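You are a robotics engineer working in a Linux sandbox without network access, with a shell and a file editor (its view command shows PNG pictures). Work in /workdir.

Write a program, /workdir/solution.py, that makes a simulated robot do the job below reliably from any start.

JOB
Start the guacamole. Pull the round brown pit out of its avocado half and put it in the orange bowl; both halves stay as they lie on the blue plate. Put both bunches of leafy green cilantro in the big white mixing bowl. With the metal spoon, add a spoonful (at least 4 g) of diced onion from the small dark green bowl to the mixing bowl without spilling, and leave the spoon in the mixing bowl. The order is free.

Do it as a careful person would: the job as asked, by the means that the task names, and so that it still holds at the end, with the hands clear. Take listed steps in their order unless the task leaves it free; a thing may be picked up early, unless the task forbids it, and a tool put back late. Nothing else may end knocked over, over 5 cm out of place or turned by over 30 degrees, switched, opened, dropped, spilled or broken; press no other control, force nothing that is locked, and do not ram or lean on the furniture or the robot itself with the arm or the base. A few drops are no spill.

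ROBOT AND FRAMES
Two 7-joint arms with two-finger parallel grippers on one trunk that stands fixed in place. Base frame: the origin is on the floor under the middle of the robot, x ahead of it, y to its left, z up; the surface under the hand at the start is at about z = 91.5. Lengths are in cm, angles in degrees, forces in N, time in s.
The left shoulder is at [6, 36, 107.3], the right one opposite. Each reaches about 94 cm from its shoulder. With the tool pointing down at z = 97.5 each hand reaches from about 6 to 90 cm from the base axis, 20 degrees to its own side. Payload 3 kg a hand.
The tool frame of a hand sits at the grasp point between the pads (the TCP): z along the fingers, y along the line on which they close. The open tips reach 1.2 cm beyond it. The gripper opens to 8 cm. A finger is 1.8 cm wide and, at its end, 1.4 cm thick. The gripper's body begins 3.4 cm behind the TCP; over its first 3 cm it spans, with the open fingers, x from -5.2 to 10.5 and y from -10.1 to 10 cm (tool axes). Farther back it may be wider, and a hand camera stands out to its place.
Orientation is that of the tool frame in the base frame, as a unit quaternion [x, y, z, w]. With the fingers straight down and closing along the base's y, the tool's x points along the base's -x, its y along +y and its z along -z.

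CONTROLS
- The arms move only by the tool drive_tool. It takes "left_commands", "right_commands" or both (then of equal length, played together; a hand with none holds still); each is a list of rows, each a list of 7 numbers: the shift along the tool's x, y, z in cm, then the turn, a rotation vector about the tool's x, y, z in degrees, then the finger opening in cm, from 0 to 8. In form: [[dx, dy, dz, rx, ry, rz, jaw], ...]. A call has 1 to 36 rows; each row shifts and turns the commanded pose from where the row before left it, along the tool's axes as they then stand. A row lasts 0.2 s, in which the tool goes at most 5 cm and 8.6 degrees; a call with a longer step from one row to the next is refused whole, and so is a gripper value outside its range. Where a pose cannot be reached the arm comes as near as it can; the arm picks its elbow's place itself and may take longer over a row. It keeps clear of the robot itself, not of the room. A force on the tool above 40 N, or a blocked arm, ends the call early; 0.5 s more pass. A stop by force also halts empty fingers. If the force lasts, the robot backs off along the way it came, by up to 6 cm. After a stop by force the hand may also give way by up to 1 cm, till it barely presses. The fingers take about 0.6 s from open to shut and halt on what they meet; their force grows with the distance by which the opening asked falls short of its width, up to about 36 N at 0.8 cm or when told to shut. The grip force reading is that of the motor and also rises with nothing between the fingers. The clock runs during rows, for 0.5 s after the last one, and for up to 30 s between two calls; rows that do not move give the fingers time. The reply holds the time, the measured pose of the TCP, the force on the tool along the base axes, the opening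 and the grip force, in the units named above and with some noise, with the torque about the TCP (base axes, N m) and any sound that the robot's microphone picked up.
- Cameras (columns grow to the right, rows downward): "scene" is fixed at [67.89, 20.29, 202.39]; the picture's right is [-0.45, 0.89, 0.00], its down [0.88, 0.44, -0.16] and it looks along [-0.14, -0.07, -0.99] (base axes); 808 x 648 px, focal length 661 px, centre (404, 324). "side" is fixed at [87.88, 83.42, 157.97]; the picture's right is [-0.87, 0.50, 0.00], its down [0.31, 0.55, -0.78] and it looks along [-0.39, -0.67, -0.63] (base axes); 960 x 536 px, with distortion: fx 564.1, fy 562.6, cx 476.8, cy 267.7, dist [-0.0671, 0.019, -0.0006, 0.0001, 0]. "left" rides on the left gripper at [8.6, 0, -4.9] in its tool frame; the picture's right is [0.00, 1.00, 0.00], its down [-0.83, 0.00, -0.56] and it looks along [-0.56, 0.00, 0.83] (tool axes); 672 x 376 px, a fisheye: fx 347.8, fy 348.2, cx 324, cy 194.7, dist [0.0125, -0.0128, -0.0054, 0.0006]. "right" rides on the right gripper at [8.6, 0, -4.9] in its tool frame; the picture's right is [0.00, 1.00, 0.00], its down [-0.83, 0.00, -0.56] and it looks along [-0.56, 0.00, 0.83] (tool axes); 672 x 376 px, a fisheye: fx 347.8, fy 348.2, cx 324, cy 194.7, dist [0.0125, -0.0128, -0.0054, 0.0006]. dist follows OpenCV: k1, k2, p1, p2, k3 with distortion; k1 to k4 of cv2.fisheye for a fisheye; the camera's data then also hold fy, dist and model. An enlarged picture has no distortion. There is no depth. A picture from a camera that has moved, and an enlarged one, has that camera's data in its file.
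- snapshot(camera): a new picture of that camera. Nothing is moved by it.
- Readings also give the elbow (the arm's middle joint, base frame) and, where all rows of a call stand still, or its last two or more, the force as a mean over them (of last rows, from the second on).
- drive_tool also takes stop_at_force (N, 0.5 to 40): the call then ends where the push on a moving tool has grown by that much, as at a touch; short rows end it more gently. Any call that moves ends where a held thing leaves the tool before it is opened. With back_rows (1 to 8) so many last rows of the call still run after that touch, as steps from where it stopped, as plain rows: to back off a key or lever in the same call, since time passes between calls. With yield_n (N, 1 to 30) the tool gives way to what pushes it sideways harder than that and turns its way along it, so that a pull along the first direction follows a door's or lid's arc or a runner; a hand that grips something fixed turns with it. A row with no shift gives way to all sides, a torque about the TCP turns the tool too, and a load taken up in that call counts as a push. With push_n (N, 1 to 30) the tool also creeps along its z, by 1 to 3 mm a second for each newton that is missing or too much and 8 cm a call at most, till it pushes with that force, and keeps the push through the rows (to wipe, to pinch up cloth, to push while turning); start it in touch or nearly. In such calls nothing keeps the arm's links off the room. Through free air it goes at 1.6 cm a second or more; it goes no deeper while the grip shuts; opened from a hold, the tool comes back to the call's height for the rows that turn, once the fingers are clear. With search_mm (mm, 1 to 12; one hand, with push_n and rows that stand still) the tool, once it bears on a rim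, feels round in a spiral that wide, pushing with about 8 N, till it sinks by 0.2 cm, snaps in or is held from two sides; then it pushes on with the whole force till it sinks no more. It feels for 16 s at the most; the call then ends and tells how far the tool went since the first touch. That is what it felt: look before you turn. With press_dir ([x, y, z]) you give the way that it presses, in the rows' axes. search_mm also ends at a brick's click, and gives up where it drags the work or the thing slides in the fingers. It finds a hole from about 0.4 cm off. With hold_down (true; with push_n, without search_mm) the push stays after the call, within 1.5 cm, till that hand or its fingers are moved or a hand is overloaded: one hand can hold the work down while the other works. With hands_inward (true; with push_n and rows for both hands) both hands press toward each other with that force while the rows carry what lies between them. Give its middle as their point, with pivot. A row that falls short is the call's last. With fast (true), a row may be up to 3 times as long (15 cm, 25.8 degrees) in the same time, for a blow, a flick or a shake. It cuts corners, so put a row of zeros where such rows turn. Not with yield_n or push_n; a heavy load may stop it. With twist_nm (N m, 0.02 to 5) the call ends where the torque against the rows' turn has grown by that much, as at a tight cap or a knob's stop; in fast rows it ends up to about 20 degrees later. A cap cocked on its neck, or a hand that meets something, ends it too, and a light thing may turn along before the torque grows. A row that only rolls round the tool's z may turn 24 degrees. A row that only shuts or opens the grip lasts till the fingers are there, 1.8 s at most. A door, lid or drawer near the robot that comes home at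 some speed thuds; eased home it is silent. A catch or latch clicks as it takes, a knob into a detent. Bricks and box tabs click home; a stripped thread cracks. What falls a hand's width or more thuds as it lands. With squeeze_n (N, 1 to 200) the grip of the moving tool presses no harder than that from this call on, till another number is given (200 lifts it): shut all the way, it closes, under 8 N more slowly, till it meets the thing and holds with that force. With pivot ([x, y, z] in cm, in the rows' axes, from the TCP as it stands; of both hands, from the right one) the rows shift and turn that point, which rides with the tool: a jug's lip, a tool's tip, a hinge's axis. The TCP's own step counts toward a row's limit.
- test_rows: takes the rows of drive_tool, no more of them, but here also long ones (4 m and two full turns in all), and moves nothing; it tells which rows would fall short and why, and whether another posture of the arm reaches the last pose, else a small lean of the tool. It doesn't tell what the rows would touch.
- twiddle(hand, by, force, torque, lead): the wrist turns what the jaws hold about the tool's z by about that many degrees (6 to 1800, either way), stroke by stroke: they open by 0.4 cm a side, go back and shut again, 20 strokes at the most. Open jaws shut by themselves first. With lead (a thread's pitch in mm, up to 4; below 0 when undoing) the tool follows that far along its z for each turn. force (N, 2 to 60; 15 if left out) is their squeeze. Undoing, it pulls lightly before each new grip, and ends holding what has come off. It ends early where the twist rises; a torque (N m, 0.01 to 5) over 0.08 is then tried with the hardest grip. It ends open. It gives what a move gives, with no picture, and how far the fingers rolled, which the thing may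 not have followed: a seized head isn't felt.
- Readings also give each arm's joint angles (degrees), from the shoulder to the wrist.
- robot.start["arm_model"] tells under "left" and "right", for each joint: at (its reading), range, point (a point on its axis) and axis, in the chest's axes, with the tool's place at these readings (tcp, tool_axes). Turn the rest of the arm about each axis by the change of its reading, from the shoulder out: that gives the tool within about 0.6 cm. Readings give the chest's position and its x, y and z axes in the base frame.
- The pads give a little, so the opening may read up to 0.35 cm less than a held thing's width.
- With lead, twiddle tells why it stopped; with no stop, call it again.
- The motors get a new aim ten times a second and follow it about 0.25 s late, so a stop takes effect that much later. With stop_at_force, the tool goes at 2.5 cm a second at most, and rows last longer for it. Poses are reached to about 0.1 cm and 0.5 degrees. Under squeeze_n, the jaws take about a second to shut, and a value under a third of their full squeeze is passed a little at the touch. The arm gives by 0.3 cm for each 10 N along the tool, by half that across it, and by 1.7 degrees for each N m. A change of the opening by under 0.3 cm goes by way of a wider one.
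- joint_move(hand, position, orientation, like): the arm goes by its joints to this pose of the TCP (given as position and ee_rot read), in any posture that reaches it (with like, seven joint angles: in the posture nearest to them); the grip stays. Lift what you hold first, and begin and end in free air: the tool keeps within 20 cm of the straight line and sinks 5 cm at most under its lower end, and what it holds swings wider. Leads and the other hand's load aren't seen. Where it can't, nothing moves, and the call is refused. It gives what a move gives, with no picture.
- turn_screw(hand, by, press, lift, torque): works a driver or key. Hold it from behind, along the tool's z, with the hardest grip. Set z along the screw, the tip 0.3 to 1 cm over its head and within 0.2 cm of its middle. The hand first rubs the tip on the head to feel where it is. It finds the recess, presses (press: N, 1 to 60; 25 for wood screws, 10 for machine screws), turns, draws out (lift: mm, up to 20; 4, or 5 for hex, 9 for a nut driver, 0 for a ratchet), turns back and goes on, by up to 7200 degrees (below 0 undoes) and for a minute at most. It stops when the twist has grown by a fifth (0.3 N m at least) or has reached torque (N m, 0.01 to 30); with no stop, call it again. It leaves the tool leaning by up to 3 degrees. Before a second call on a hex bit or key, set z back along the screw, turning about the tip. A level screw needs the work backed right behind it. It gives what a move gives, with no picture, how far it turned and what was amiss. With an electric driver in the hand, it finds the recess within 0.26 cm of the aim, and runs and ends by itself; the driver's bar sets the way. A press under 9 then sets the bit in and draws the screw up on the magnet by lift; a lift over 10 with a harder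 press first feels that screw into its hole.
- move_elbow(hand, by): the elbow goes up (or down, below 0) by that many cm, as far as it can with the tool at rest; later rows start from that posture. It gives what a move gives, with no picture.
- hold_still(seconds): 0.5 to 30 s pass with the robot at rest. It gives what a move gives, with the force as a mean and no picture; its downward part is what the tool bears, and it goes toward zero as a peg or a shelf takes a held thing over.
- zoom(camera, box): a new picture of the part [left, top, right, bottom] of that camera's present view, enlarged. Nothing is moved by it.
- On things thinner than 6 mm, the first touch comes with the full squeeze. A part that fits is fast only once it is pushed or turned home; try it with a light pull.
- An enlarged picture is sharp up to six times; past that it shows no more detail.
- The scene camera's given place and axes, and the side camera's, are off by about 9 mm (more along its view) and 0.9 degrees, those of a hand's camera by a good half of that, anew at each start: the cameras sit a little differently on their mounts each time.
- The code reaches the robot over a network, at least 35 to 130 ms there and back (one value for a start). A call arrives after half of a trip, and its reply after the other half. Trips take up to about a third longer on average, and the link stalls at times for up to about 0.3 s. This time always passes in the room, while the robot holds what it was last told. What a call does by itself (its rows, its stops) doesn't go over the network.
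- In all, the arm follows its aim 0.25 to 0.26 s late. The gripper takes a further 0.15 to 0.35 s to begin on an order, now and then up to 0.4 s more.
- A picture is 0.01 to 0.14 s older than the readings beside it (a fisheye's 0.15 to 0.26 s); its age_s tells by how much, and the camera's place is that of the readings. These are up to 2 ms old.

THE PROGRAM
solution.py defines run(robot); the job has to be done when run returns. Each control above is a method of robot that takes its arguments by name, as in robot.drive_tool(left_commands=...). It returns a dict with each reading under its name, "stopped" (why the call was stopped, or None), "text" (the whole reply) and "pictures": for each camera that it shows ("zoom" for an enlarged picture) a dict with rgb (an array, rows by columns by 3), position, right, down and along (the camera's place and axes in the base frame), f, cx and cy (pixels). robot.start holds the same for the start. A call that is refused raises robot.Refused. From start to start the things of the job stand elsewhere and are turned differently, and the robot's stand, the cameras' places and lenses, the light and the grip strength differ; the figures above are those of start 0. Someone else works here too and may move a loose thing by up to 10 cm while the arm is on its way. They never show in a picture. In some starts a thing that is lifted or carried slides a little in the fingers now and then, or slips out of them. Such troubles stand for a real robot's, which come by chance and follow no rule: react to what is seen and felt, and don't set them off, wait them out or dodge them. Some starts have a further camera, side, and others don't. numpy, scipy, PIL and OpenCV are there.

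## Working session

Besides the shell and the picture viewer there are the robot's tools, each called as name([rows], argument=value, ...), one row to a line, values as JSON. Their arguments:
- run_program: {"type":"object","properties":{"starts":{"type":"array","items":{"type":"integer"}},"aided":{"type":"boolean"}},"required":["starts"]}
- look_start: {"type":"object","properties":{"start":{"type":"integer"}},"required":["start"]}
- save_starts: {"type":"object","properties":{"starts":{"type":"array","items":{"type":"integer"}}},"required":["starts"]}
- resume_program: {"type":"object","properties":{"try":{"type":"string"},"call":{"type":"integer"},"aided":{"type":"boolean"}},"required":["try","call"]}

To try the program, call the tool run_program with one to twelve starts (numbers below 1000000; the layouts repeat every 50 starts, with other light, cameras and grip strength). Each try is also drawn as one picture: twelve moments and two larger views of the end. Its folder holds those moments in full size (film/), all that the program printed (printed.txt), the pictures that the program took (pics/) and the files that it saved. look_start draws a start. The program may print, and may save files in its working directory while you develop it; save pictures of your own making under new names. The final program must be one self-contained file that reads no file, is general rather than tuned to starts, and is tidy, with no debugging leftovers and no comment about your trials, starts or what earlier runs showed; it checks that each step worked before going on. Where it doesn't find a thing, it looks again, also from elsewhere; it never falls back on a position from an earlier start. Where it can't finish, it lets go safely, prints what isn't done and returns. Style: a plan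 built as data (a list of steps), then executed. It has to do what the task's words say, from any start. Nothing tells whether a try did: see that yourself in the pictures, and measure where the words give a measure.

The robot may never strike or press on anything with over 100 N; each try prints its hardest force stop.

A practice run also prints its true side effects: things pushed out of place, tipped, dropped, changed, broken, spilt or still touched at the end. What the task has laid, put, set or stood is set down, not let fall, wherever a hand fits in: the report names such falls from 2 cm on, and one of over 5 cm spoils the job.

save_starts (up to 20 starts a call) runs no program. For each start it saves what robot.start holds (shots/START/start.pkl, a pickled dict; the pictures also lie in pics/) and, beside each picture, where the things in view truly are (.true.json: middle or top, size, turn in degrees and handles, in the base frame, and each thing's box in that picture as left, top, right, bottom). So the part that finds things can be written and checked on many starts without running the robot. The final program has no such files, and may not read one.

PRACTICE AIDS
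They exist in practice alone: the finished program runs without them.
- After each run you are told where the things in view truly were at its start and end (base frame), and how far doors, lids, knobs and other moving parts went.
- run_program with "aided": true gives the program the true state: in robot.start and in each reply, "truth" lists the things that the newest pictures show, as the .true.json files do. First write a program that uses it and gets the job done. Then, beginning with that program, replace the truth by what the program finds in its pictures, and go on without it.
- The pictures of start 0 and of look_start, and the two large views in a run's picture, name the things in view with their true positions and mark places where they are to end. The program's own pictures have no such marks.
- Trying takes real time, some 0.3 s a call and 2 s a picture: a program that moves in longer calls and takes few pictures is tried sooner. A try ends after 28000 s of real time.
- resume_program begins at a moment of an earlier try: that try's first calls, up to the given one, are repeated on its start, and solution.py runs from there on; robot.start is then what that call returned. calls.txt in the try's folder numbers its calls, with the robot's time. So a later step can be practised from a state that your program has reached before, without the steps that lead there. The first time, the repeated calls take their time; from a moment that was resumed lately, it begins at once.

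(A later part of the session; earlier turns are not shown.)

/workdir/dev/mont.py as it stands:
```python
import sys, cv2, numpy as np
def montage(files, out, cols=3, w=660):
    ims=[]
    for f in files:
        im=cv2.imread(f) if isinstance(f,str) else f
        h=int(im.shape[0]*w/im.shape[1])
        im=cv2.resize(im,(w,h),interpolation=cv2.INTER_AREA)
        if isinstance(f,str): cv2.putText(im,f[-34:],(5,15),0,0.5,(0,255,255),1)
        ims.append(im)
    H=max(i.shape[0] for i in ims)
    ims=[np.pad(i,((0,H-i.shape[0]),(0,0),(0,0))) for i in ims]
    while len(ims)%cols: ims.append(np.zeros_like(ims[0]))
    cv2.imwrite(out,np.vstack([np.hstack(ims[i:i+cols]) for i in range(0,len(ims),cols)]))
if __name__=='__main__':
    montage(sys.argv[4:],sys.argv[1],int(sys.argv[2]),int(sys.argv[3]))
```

View /workdir/dev/m1.png

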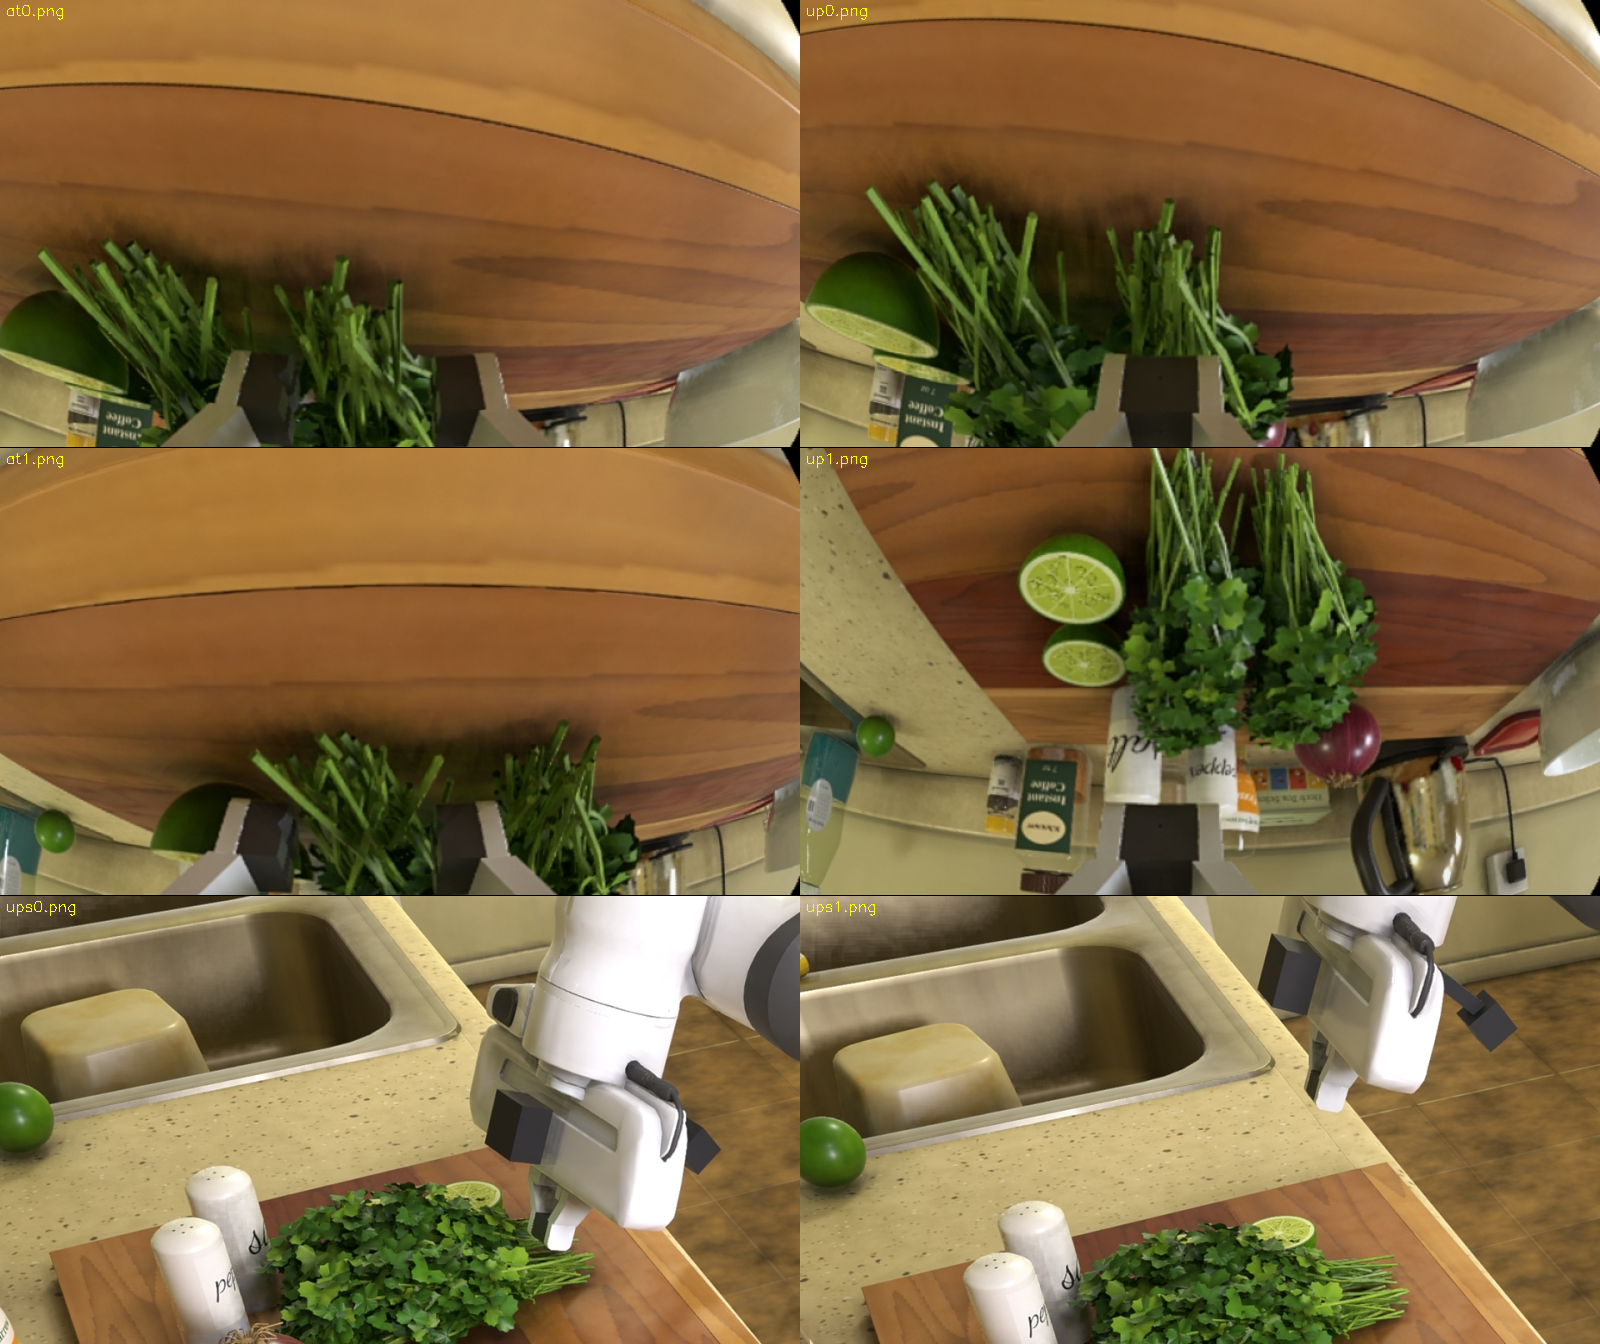

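```bash
cd /workdir; ls; ls runs; cat dev/lib.py; cat solution.py
```

```text
dev
pics
runs
shots
solution.py
start0
004_start0
005_start0
006_start0
007_start0
008_start0
009_start0
010_start0
011_start0
012_start0
013_start0
import numpy as np, cv2, pickle, os
from scipy.spatial.transform import Rotation as Rot
A=np.array
def unit(v):
    v=A(v,float); return v/np.linalg.norm(v)
def rot(axis,deg): return Rot.from_rotvec(unit(axis)*np.radians(deg)).as_matrix()
def heading(deg): return A([np.cos(np.radians(deg)),np.sin(np.radians(deg)),0.])
DOWN=np.diag([-1.,1,-1])
def down(yaw=0,pitch=0):
    "yaw: way the camera looks; pitch>0: fingers point that way too"
    return rot([0,0,1],yaw)@rot([0,1,0],-pitch)@DOWN
CAM_P=A([8.6,0,-4.9]); CAM_A=unit([-0.561,0,0.828])
def view(target,yaw,elev,dist):
    "tool pose from which the camera looks at target; elev 90: straight down"
    R=down(yaw,90-elev-34.1)
    c=A(target,float)-R@CAM_A*dist
    return c-R@CAM_P,R
def rays(pic,uv):
    uv=np.atleast_2d(A(uv,float))
    K=A([[pic['f'],0,pic['cx']],[0,pic.get('fy',pic['f']),pic['cy']],[0,0,1]])
    m=pic.get('model')
    if m=='fisheye': n=cv2.fisheye.undistortPoints(uv[:,None],K,A(pic['dist'],float))[:,0]
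    elif m=='radial': n=cv2.undistortPoints(uv[:,None],K,A(pic['dist'],float))[:,0]
    else: n=(uv-K[:2,2])/[K[0,0],K[1,1]]
    return n[:,:1]*pic['right']+n[:,1:]*pic['down']+pic['along']
def onplane(pic,uv,z):
    r=rays(pic,uv); return pic['position']+r*((z-pic['position'][2])/r[:,2])[:,None]
def project(pic,P):
    d=np.atleast_2d(P)-pic['position']
    x,y,z=d@pic['right'],d@pic['down'],d@pic['along']
    m=pic.get('model')
    if m=='fisheye':
        r=np.hypot(x,y)+1e-9; t=np.arctan2(r,z); k=pic['dist']
        s=t*(1+k[0]*t**2+k[1]*t**4+k[2]*t**6+k[3]*t**8)/r; a,b=x*s,y*s
    else:
        a,b=x/z,y/z
        if m=='radial':
            k=pic['dist']; r2=a*a+b*b; g=1+k[0]*r2+k[1]*r2**2+k[4]*r2**3
            a,b=a*g+2*k[2]*a*b+k[3]*(r2+2*a*a),b*g+k[2]*(r2+2*b*b)+2*k[3]*a*b
    return np.stack([pic['cx']+pic['f']*a,pic['cy']+pic.get('fy',pic['f'])*b],-1)
class Bot:
    q=False
    def __init__(s,robot):
        s.r=robot; s.last=robot.start; s.jaw={h:min(8,robot.start[h+'_gripper_width']+.02) for h in('left','right')}; s.n=0; s.cmd={h:s.meas(h) for h in('left','right')}
    def pose(s,h): return s.cmd[h]
    def meas(s,h): return A(s.last[h+'_position'],float),Rot.from_quat(s.last[h+'_ee_rot']).as_matrix()
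    def rows(s,h,path,jaw):
        p,R=s.pose(h); out=[]
        for q,S in path:
            out.append([*(R.T@(q-p)),*np.degrees(Rot.from_matrix(R.T@S).as_rotvec()),jaw]); p,R=q,S
        return [[float(v) for v in r] for r in out]
    def line(s,a,b,cm=4,deg=8,ease=False):
        (p,R),(q,S)=a,b; q=A(q,float); w=Rot.from_matrix(R.T@S).as_rotvec()
        n=max(np.linalg.norm(q-p)/cm,np.degrees(np.linalg.norm(w))/deg)
        n=max(1,int(np.ceil(n*(1.58 if ease else 1))))
        t=np.arange(1,n+1)/n
        if ease: t=(1-np.cos(np.pi*t))/2
        return [(p+(q-p)*u,R@Rot.from_rotvec(w*u).as_matrix()) for u in t]
    def play(s,h,path,jaw=None,say=True,**kw):
        if jaw is not None: s.jaw[h]=jaw
        for i in range(0,len(path),36):
            s.last=s.r.drive_tool(**{h+'_commands':s.rows(h,path[i:i+36],s.jaw[h])},**kw)
            s.cmd[h]=path[i:i+36][-1]
            short=[(k,v) for k,v in s.last.items() if 'out of reach' in k]
            if short: print(short)
            if s.last['stopped'] or short or 'push_n' in kw:
                s.cmd[h]=s.meas(h)
                if s.last['stopped'] or short: break
        p,R=s.meas(h); L=s.last
        if say: print(f"t{L['time_s']} {h} at {p} err {(p-path[-1][0]).round(2)} {np.degrees(Rot.from_matrix(R.T@path[-1][1]).magnitude()):.1f}deg F {L[h+'_force']} T {L[h+'_wrist_torque']} w {L[h+'_gripper_width']} g {L[h+'_grip_force']} {L[h+'_joint angles'] if s.q else ''} {L['stopped'] or ''}",*[(k,v) for k,v in L.items() if not k.startswith(('left_','right_','chest','time_s','text','stopped','truth','pictures')) and 'joints allow' not in k])
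        return s.last
    def go(s,h,p,R=None,jaw=None,cm=4,deg=8,ease=False,**kw):
        a=s.pose(h)
        return s.play(h,s.line(a,(p,a[1] if R is None else R),cm,deg,ease),jaw,**kw)
    def grip(s,h,jaw,n=1,**kw): return s.play(h,[s.pose(h)]*n,jaw,**kw)
    def keep(s,pic,name):
        s.n+=1
        if name:
            cv2.imwrite(f'{name}.png',pic['rgb'][...,::-1]); pickle.dump({k:v for k,v in pic.items() if k!='rgb'}|{'read':{k:v for k,v in s.last.items() if k not in('pictures','text','arm_model')}},open(f'{name}.pkl','wb'))
        return pic
    def snap(s,cam,name=None):
        r=s.r.snapshot(camera=cam); s.lastsnap=r
        return s.keep(r['pictures'][cam],name)
    def zoom(s,cam,box,name=None):
        r=s.r.zoom(camera=cam,box=[int(v) for v in box]); return s.keep(r['pictures']['zoom'],name)
def thing(rep,name):
    T=rep['truth']
    if isinstance(T,dict): T=T['things']
    return [t for t in T if t['name']==name]

def show(b,*names,cam='left',name=None):
    b.snap(cam,name)
    print('     ',' | '.join(f"{t['name'][-13:]} {t['centre']} y{t.get('yaw')} t{t.get('tilt')}" for t in b.lastsnap['truth'] if any(n in t['name'] for n in names)))
import sys, os, time
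sys.path.insert(0,'/workdir/dev')
from lib import *
def run(robot):
    b=Bot(robot); S=robot.start
    side=S['pictures']['side']; mix=A([77,19.5,0])
    def zs(P,name,r=45):
        u=project(side,P)[0]; b.zoom('side',[u[0]-r,u[1]-r*.56,u[0]+r,u[1]+r*.56],name)
    def see(n=None): show(b,'cilantro','mixing',cam='scene',name=n)
    b.go('left',[35,50,125],down(0),say=False)
    for k,(g,yaw,off) in enumerate([(A([62,-23.2,95.15]),12,2),(A([61.5,-28.2,95.15]),0,-2)]):
        R=down(yaw,25)
        b.go('right',g+[0,0,12],R,jaw=3.4,say=False)
        b.go('right',g+[0,0,4],R,say=False)
        b.go('right',g,R,cm=.5,stop_at_force=10); b.snap('right',f'at{k}'); see()
        b.grip('right',0,squeeze_n=20); see()
        b.go('right',g+[0,0,13],R,cm=1.5); b.snap('right',f'up{k}'); see(); zs(g+[8,0,12],f'ups{k}',120)
        if b.last['right_gripper_width']<.3: continue
        d=38
        q=mix-heading(d)*7.5+heading(d+90)*off
        R=down(d,14)
        b.go('right',q+[0,0,109],R); see()
        b.go('right',q+[0,0,98],R,cm=.5,stop_at_force=2); see(); zs(mix+[0,0,100],f'in{k}',150)
        b.grip('right',3.4); see()
        p,R=b.pose('right'); b.go('right',p-R[:,2]*4+[0,0,1],cm=1,say=False); b.go('right',p-heading(d)*15+[0,0,12],say=False); see(f'out{k}'); zs(mix+[0,0,100],f'outs{k}',150)
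```

View /workdir/start0/pics/000_scene.png

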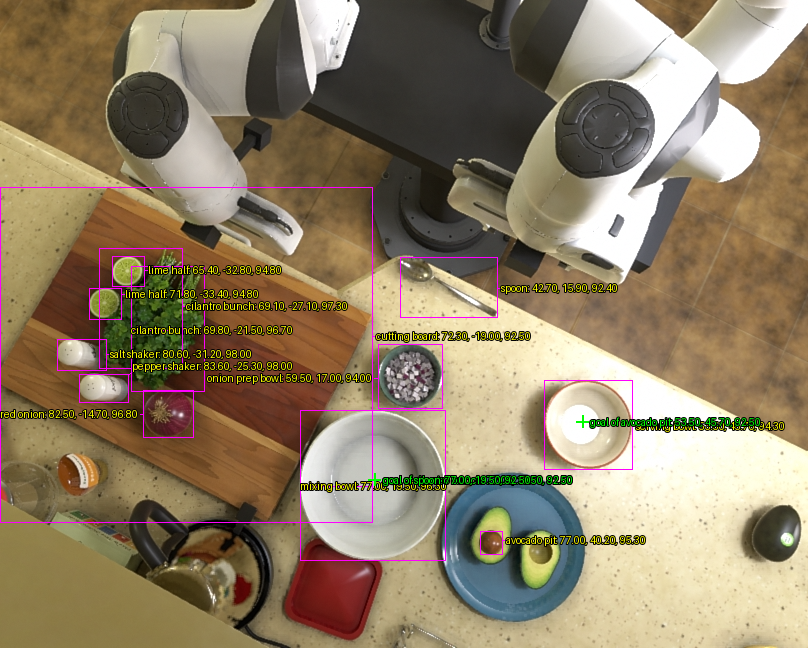

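```bash
cd /workdir; ls runs/011_start0 runs/012_start0 runs/013_start0 runs/010_start0; cat runs/013_start0/printed.txt; cat runs/012_start0/printed.txt; cat shots/0/pics/*scene*.true.json 2>/dev/null | head -120; ls shots/0 shots/0/pics
```

```text
runs/010_start0:
calls.txt
film
film.png
pics
printed.txt
solution.py
up15.pkl
up15.png

runs/011_start0:
at0.pkl
at0.png
at1.pkl
at1.png
calls.txt
film
film.png
hand.pkl
hand.png
in0.pkl
in0.png
in1.pkl
in1.png
out0.pkl
out0.png
out1.pkl
out1.png
outs0.pkl
outs0.png
outs1.pkl
outs1.png
pics
printed.txt
solution.py
up0.pkl
up0.png
up1.pkl
up1.png
ups0.pkl
ups0.png
ups1.pkl
ups1.png

runs/012_start0:
calls.txt
film
film.png
pics
printed.txt
solution.py

runs/013_start0:
at0.pkl
at0.png
at1.pkl
at1.png
calls.txt
film
film.png
pics
printed.txt
solution.py
up0.pkl
up0.png
up1.pkl
up1.png
ups0.pkl
ups0.png
ups1.pkl
ups1.png
t7.4 right at [ 62.03 -23.22  96.35] err [ 0.03 -0.02  1.2 ] 0.2deg F [-0.8, 0.1, 1.0] T [-0.03, -0.05, 0.0] w 3.37 g 0.1  stopped in row 8 (right hand): the force on the tool changed by as much as was asked; the commanded pose now lies on the row's line, as far along as the tool got
      ilantro bunch [69.8, -21.5, 96.7] y180.0 t0 | mixing bowl [77.0, 19.5, 96.3] y180.0 t0 | ilantro bunch [69.1, -27.2, 97.3] y-180.0 t0
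t9.2 right at [ 61.99 -23.13  96.46] err [-0.04  0.09  0.11] 0.1deg F [-0.6, 0.6, 1.3] T [-0.03, -0.01, 0.0] w 1.54 g 18.1  
      ilantro bunch [69.8, -21.3, 96.8] y178.0 t2 | mixing bowl [77.0, 19.5, 96.3] y180.0 t0 | ilantro bunch [69.1, -27.2, 97.3] y-180.0 t0
t10.4 right at [ 61.96 -23.31  97.97] err [ -0.04  -0.11 -10.18] 0.2deg F [-1.3, 0.3, 0.6] T [-0.07, 0.0, -0.02] w 0.0 g 28.2  stopped in row 3 (right hand): the held thing left the tool; the commanded pose is now the measured one
      ilantro bunch [69.9, -21.3, 96.6] y179.0 t0 | mixing bowl [77.0, 19.5, 96.3] y180.0 t0 | ilantro bunch [69.1, -27.2, 97.3] y-180.0 t0
t15.2 right at [ 61.68 -28.16  96.19] err [0.18 0.04 1.04] 0.3deg F [-0.2, 0.1, 0.3] T [-0.01, 0.03, -0.01] w 3.39 g 0.0  stopped in row 8 (right hand): the force on the tool changed by as much as was asked; the commanded pose now lies on the row's line, as far along as the tool got
      ilantro bunch [69.9, -21.3, 96.7] y179.0 t0 | mixing bowl [77.0, 19.5, 96.3] y180.0 t0 | ilantro bunch [69.1, -27.2, 97.2] y-179.0 t0
t21.0 right at [ 61.63 -28.12  96.65] err [-0.05  0.04  0.46] 0.5deg F [0.1, -0.6, 7.2] T [0.21, 0.0, 0.01] w 1.84 g 18.1  
      ilantro bunch [69.9, -21.3, 96.7] y179.0 t0 | mixing bowl [77.0, 19.5, 96.3] y180.0 t0 | ilantro bunch [69.1, -26.5, 97.6] y180.0 t8
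t23.3 right at [ 61.38 -28.08 108.04] err [-0.12  0.12 -0.11] 0.2deg F [-0.3, 0.3, 0.5] T [-0.02, -0.01, 0.0] w 0.0 g 28.1  
      ilantro bunch [69.9, -21.3, 96.7] y179.0 t0 | mixing bowl [77.0, 19.5, 96.3] y180.0 t0 | ilantro bunch [69.1, -27.2, 97.0] y175.0 t3
[-0.55875039  0.99200759 -1.70696191]
t1.8 right at [ 59.86 -20.   103.03] err [-0.14  0.    0.03] 0.3deg F [-0.2, 0.2, 0.1] T [-0.01, -0.01, -0.03] w 0.0 g 27.7  
60.5 [1.  1.4 1.6 1.8 1.5 0.9 1.2 1.4 1.4 1.4 0. ]
      ilantro bunch [69.9, -21.5, 96.7] y-180.0 t0 | ilantro bunch [69.1, -27.1, 97.3] y180.0 t0
62.5 [1.5 1.7 2.  1.9 1.4 1.3 1.6 1.8 1.8 0.8 1.2]
      ilantro bunch [69.9, -21.5, 96.7] y180.0 t0 | ilantro bunch [69.2, -27.1, 97.3] y179.0 t0
64.5 [3.7 3.8 2.9 3.9 4.4 4.7 5.  4.5 2.  1.6 2.2]
      ilantro bunch [70.0, -21.5, 96.7] y180.0 t0 | ilantro bunch [69.3, -27.1, 97.3] y179.0 t0
{"time_s": 0.0, "things": [{"name": "avocado pit", "centre": [77.0, 40.2, 95.3], "size": [3.5, 3.5, 3.8], "yaw": 180.0, "tilt": 0, "foot_top_z": [93.4, 97.2], "box": [480, 531, 502, 554]}, {"name": "serving bowl", "centre": [53.5, 45.7, 94.3], "size": [14.0, 13.6, 5.6], "yaw": 121.0, "tilt": 0, "foot_top_z": [91.5, 97.1], "box": [544, 380, 632, 469]}, {"name": "cilantro bunch", "centre": [69.8, -21.5, 96.7], "size": [20.8, 7.4, 6.3], "yaw": 180.0, "tilt": 0, "foot_top_z": [93.5, 99.8], "box": [131, 266, 204, 391]}, {"name": "mixing bowl", "centre": [77.0, 19.5, 96.3], "size": [22.0, 22.0, 9.6], "yaw": 180.0, "tilt": 0, "foot_top_z": [91.5, 101.1], "box": [300, 410, 445, 560]}, {"name": "cilantro bunch", "centre": [69.1, -27.1, 97.3], "size": [20.2, 5.6, 7.5], "yaw": 180.0, "tilt": 0, "foot_top_z": [93.5, 101.0], "box": [99, 248, 182, 368]}, {"name": "spoon", "centre": [42.7, 15.9, 92.4], "size": [18.9, 3.9, 1.8], "yaw":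 -93.0, "tilt": 0, "foot_top_z": [91.5, 93.3], "handles": [[42.8, 18.5, 92.3]], "box": [400, 257, 497, 317]}, {"name": "onion prep bowl", "centre": [59.5, 17.0, 94.0], "size": [10.4, 10.1, 5.1], "yaw": 180.0, "tilt": 0, "foot_top_z": [91.5, 96.6], "box": [378, 344, 442, 408]}, {"name": "cutting board", "centre": [72.3, -19.0, 92.5], "size": [37.7, 51.5, 2.0], "yaw": -179.0, "tilt": 0, "foot_top_z": [91.5, 93.5], "box": [0, 187, 372, 522]}, {"name": "lime half", "centre": [65.4, -32.8, 94.8], "size": [5.1, 5.1, 2.7], "yaw": -140.0, "tilt": 0, "foot_top_z": [93.5, 96.2], "box": [112, 256, 144, 286]}, {"name": "red onion", "centre": [82.5, -14.7, 96.8], "size": [7.5, 7.5, 6.5], "yaw": -160.0, "tilt": 0, "foot_top_z": [93.5, 100.0], "box": [143, 390, 193, 437]}, {"name": "lime half", "centre": [71.8, -33.4, 94.8], "size": [5.1, 5.1, 2.7], "yaw": 180.0, "tilt": 0, "foot_top_z": [93.5, 96.2], "box": [89, 288, 121, 319]}, {"name": "pepper shaker", "centre": [83.6, -25.3, 98.0], "size": [4.0, 4.0, 9.1], "yaw": -95.0, "tilt": 0, "foot_top_z": [93.5, 102.6], "box": [79, 374, 128, 402]}, {"name": "salt shaker", "centre": [80.6, -31.2, 98.0], "size": [4.0, 4.0, 9.1], "yaw": -95.0, "tilt": 0, "foot_top_z": [93.5, 102.6], "box": [57, 339, 106, 370]}]}shots/0:
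pics
start.pkl

shots/0/pics:
000_left.json
000_left.png
000_left.true.json
000_right.json
000_right.png
000_right.true.json
000_scene.json
000_scene.png
000_scene.true.json
000_side.json
000_side.png
000_side.true.json
```

```bash
cd /workdir; python3 dev/mont.py /tmp/m.png 2 800 runs/011_start0/hand.png runs/011_start0/at0.png runs/013_start0/at0.png runs/013_start0/at1.png runs/013_start0/ups0.png runs/013_start0/ups1.png; ls runs/004_start0 runs/005_start0
```

```text
runs/004_start0:
calls.txt
cil_obl.pkl
cil_obl.png
cil_oblz.pkl
cil_oblz.png
cil_top.pkl
cil_top.png
cil_topz.pkl
cil_topz.png
film
film.png
on_scene.pkl
on_scene.png
on_topz.pkl
on_topz.png
pics
pit_obl.pkl
pit_obl.png
pit_oblz.pkl
pit_oblz.png
pit_topz.pkl
pit_topz.png
printed.txt
solution.py
sp_obl.pkl
sp_obl.png
sp_oblz.pkl
sp_oblz.png
sp_top.pkl
sp_top.png
sp_topz.pkl
sp_topz.png

runs/005_start0:
c_above.pkl
c_above.png
c_at.pkl
c_at.png
c_at2.pkl
c_at2.png
c_grip.pkl
c_grip.png
c_up.pkl
c_up.png
c_up2.pkl
c_up2.png
calls.txt
film
film.png
pics
pit_above.pkl
pit_above.png
pit_grip.pkl
pit_grip.png
pit_grip2.pkl
pit_grip2.png
pit_lift.pkl
pit_lift.png
pit_lift2.pkl
pit_lift2.png
pit_low.pkl
pit_low.png
pit_set.pkl
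pit_set.png
pit_touch.pkl
pit_touch.png
printed.txt
solution.py
```

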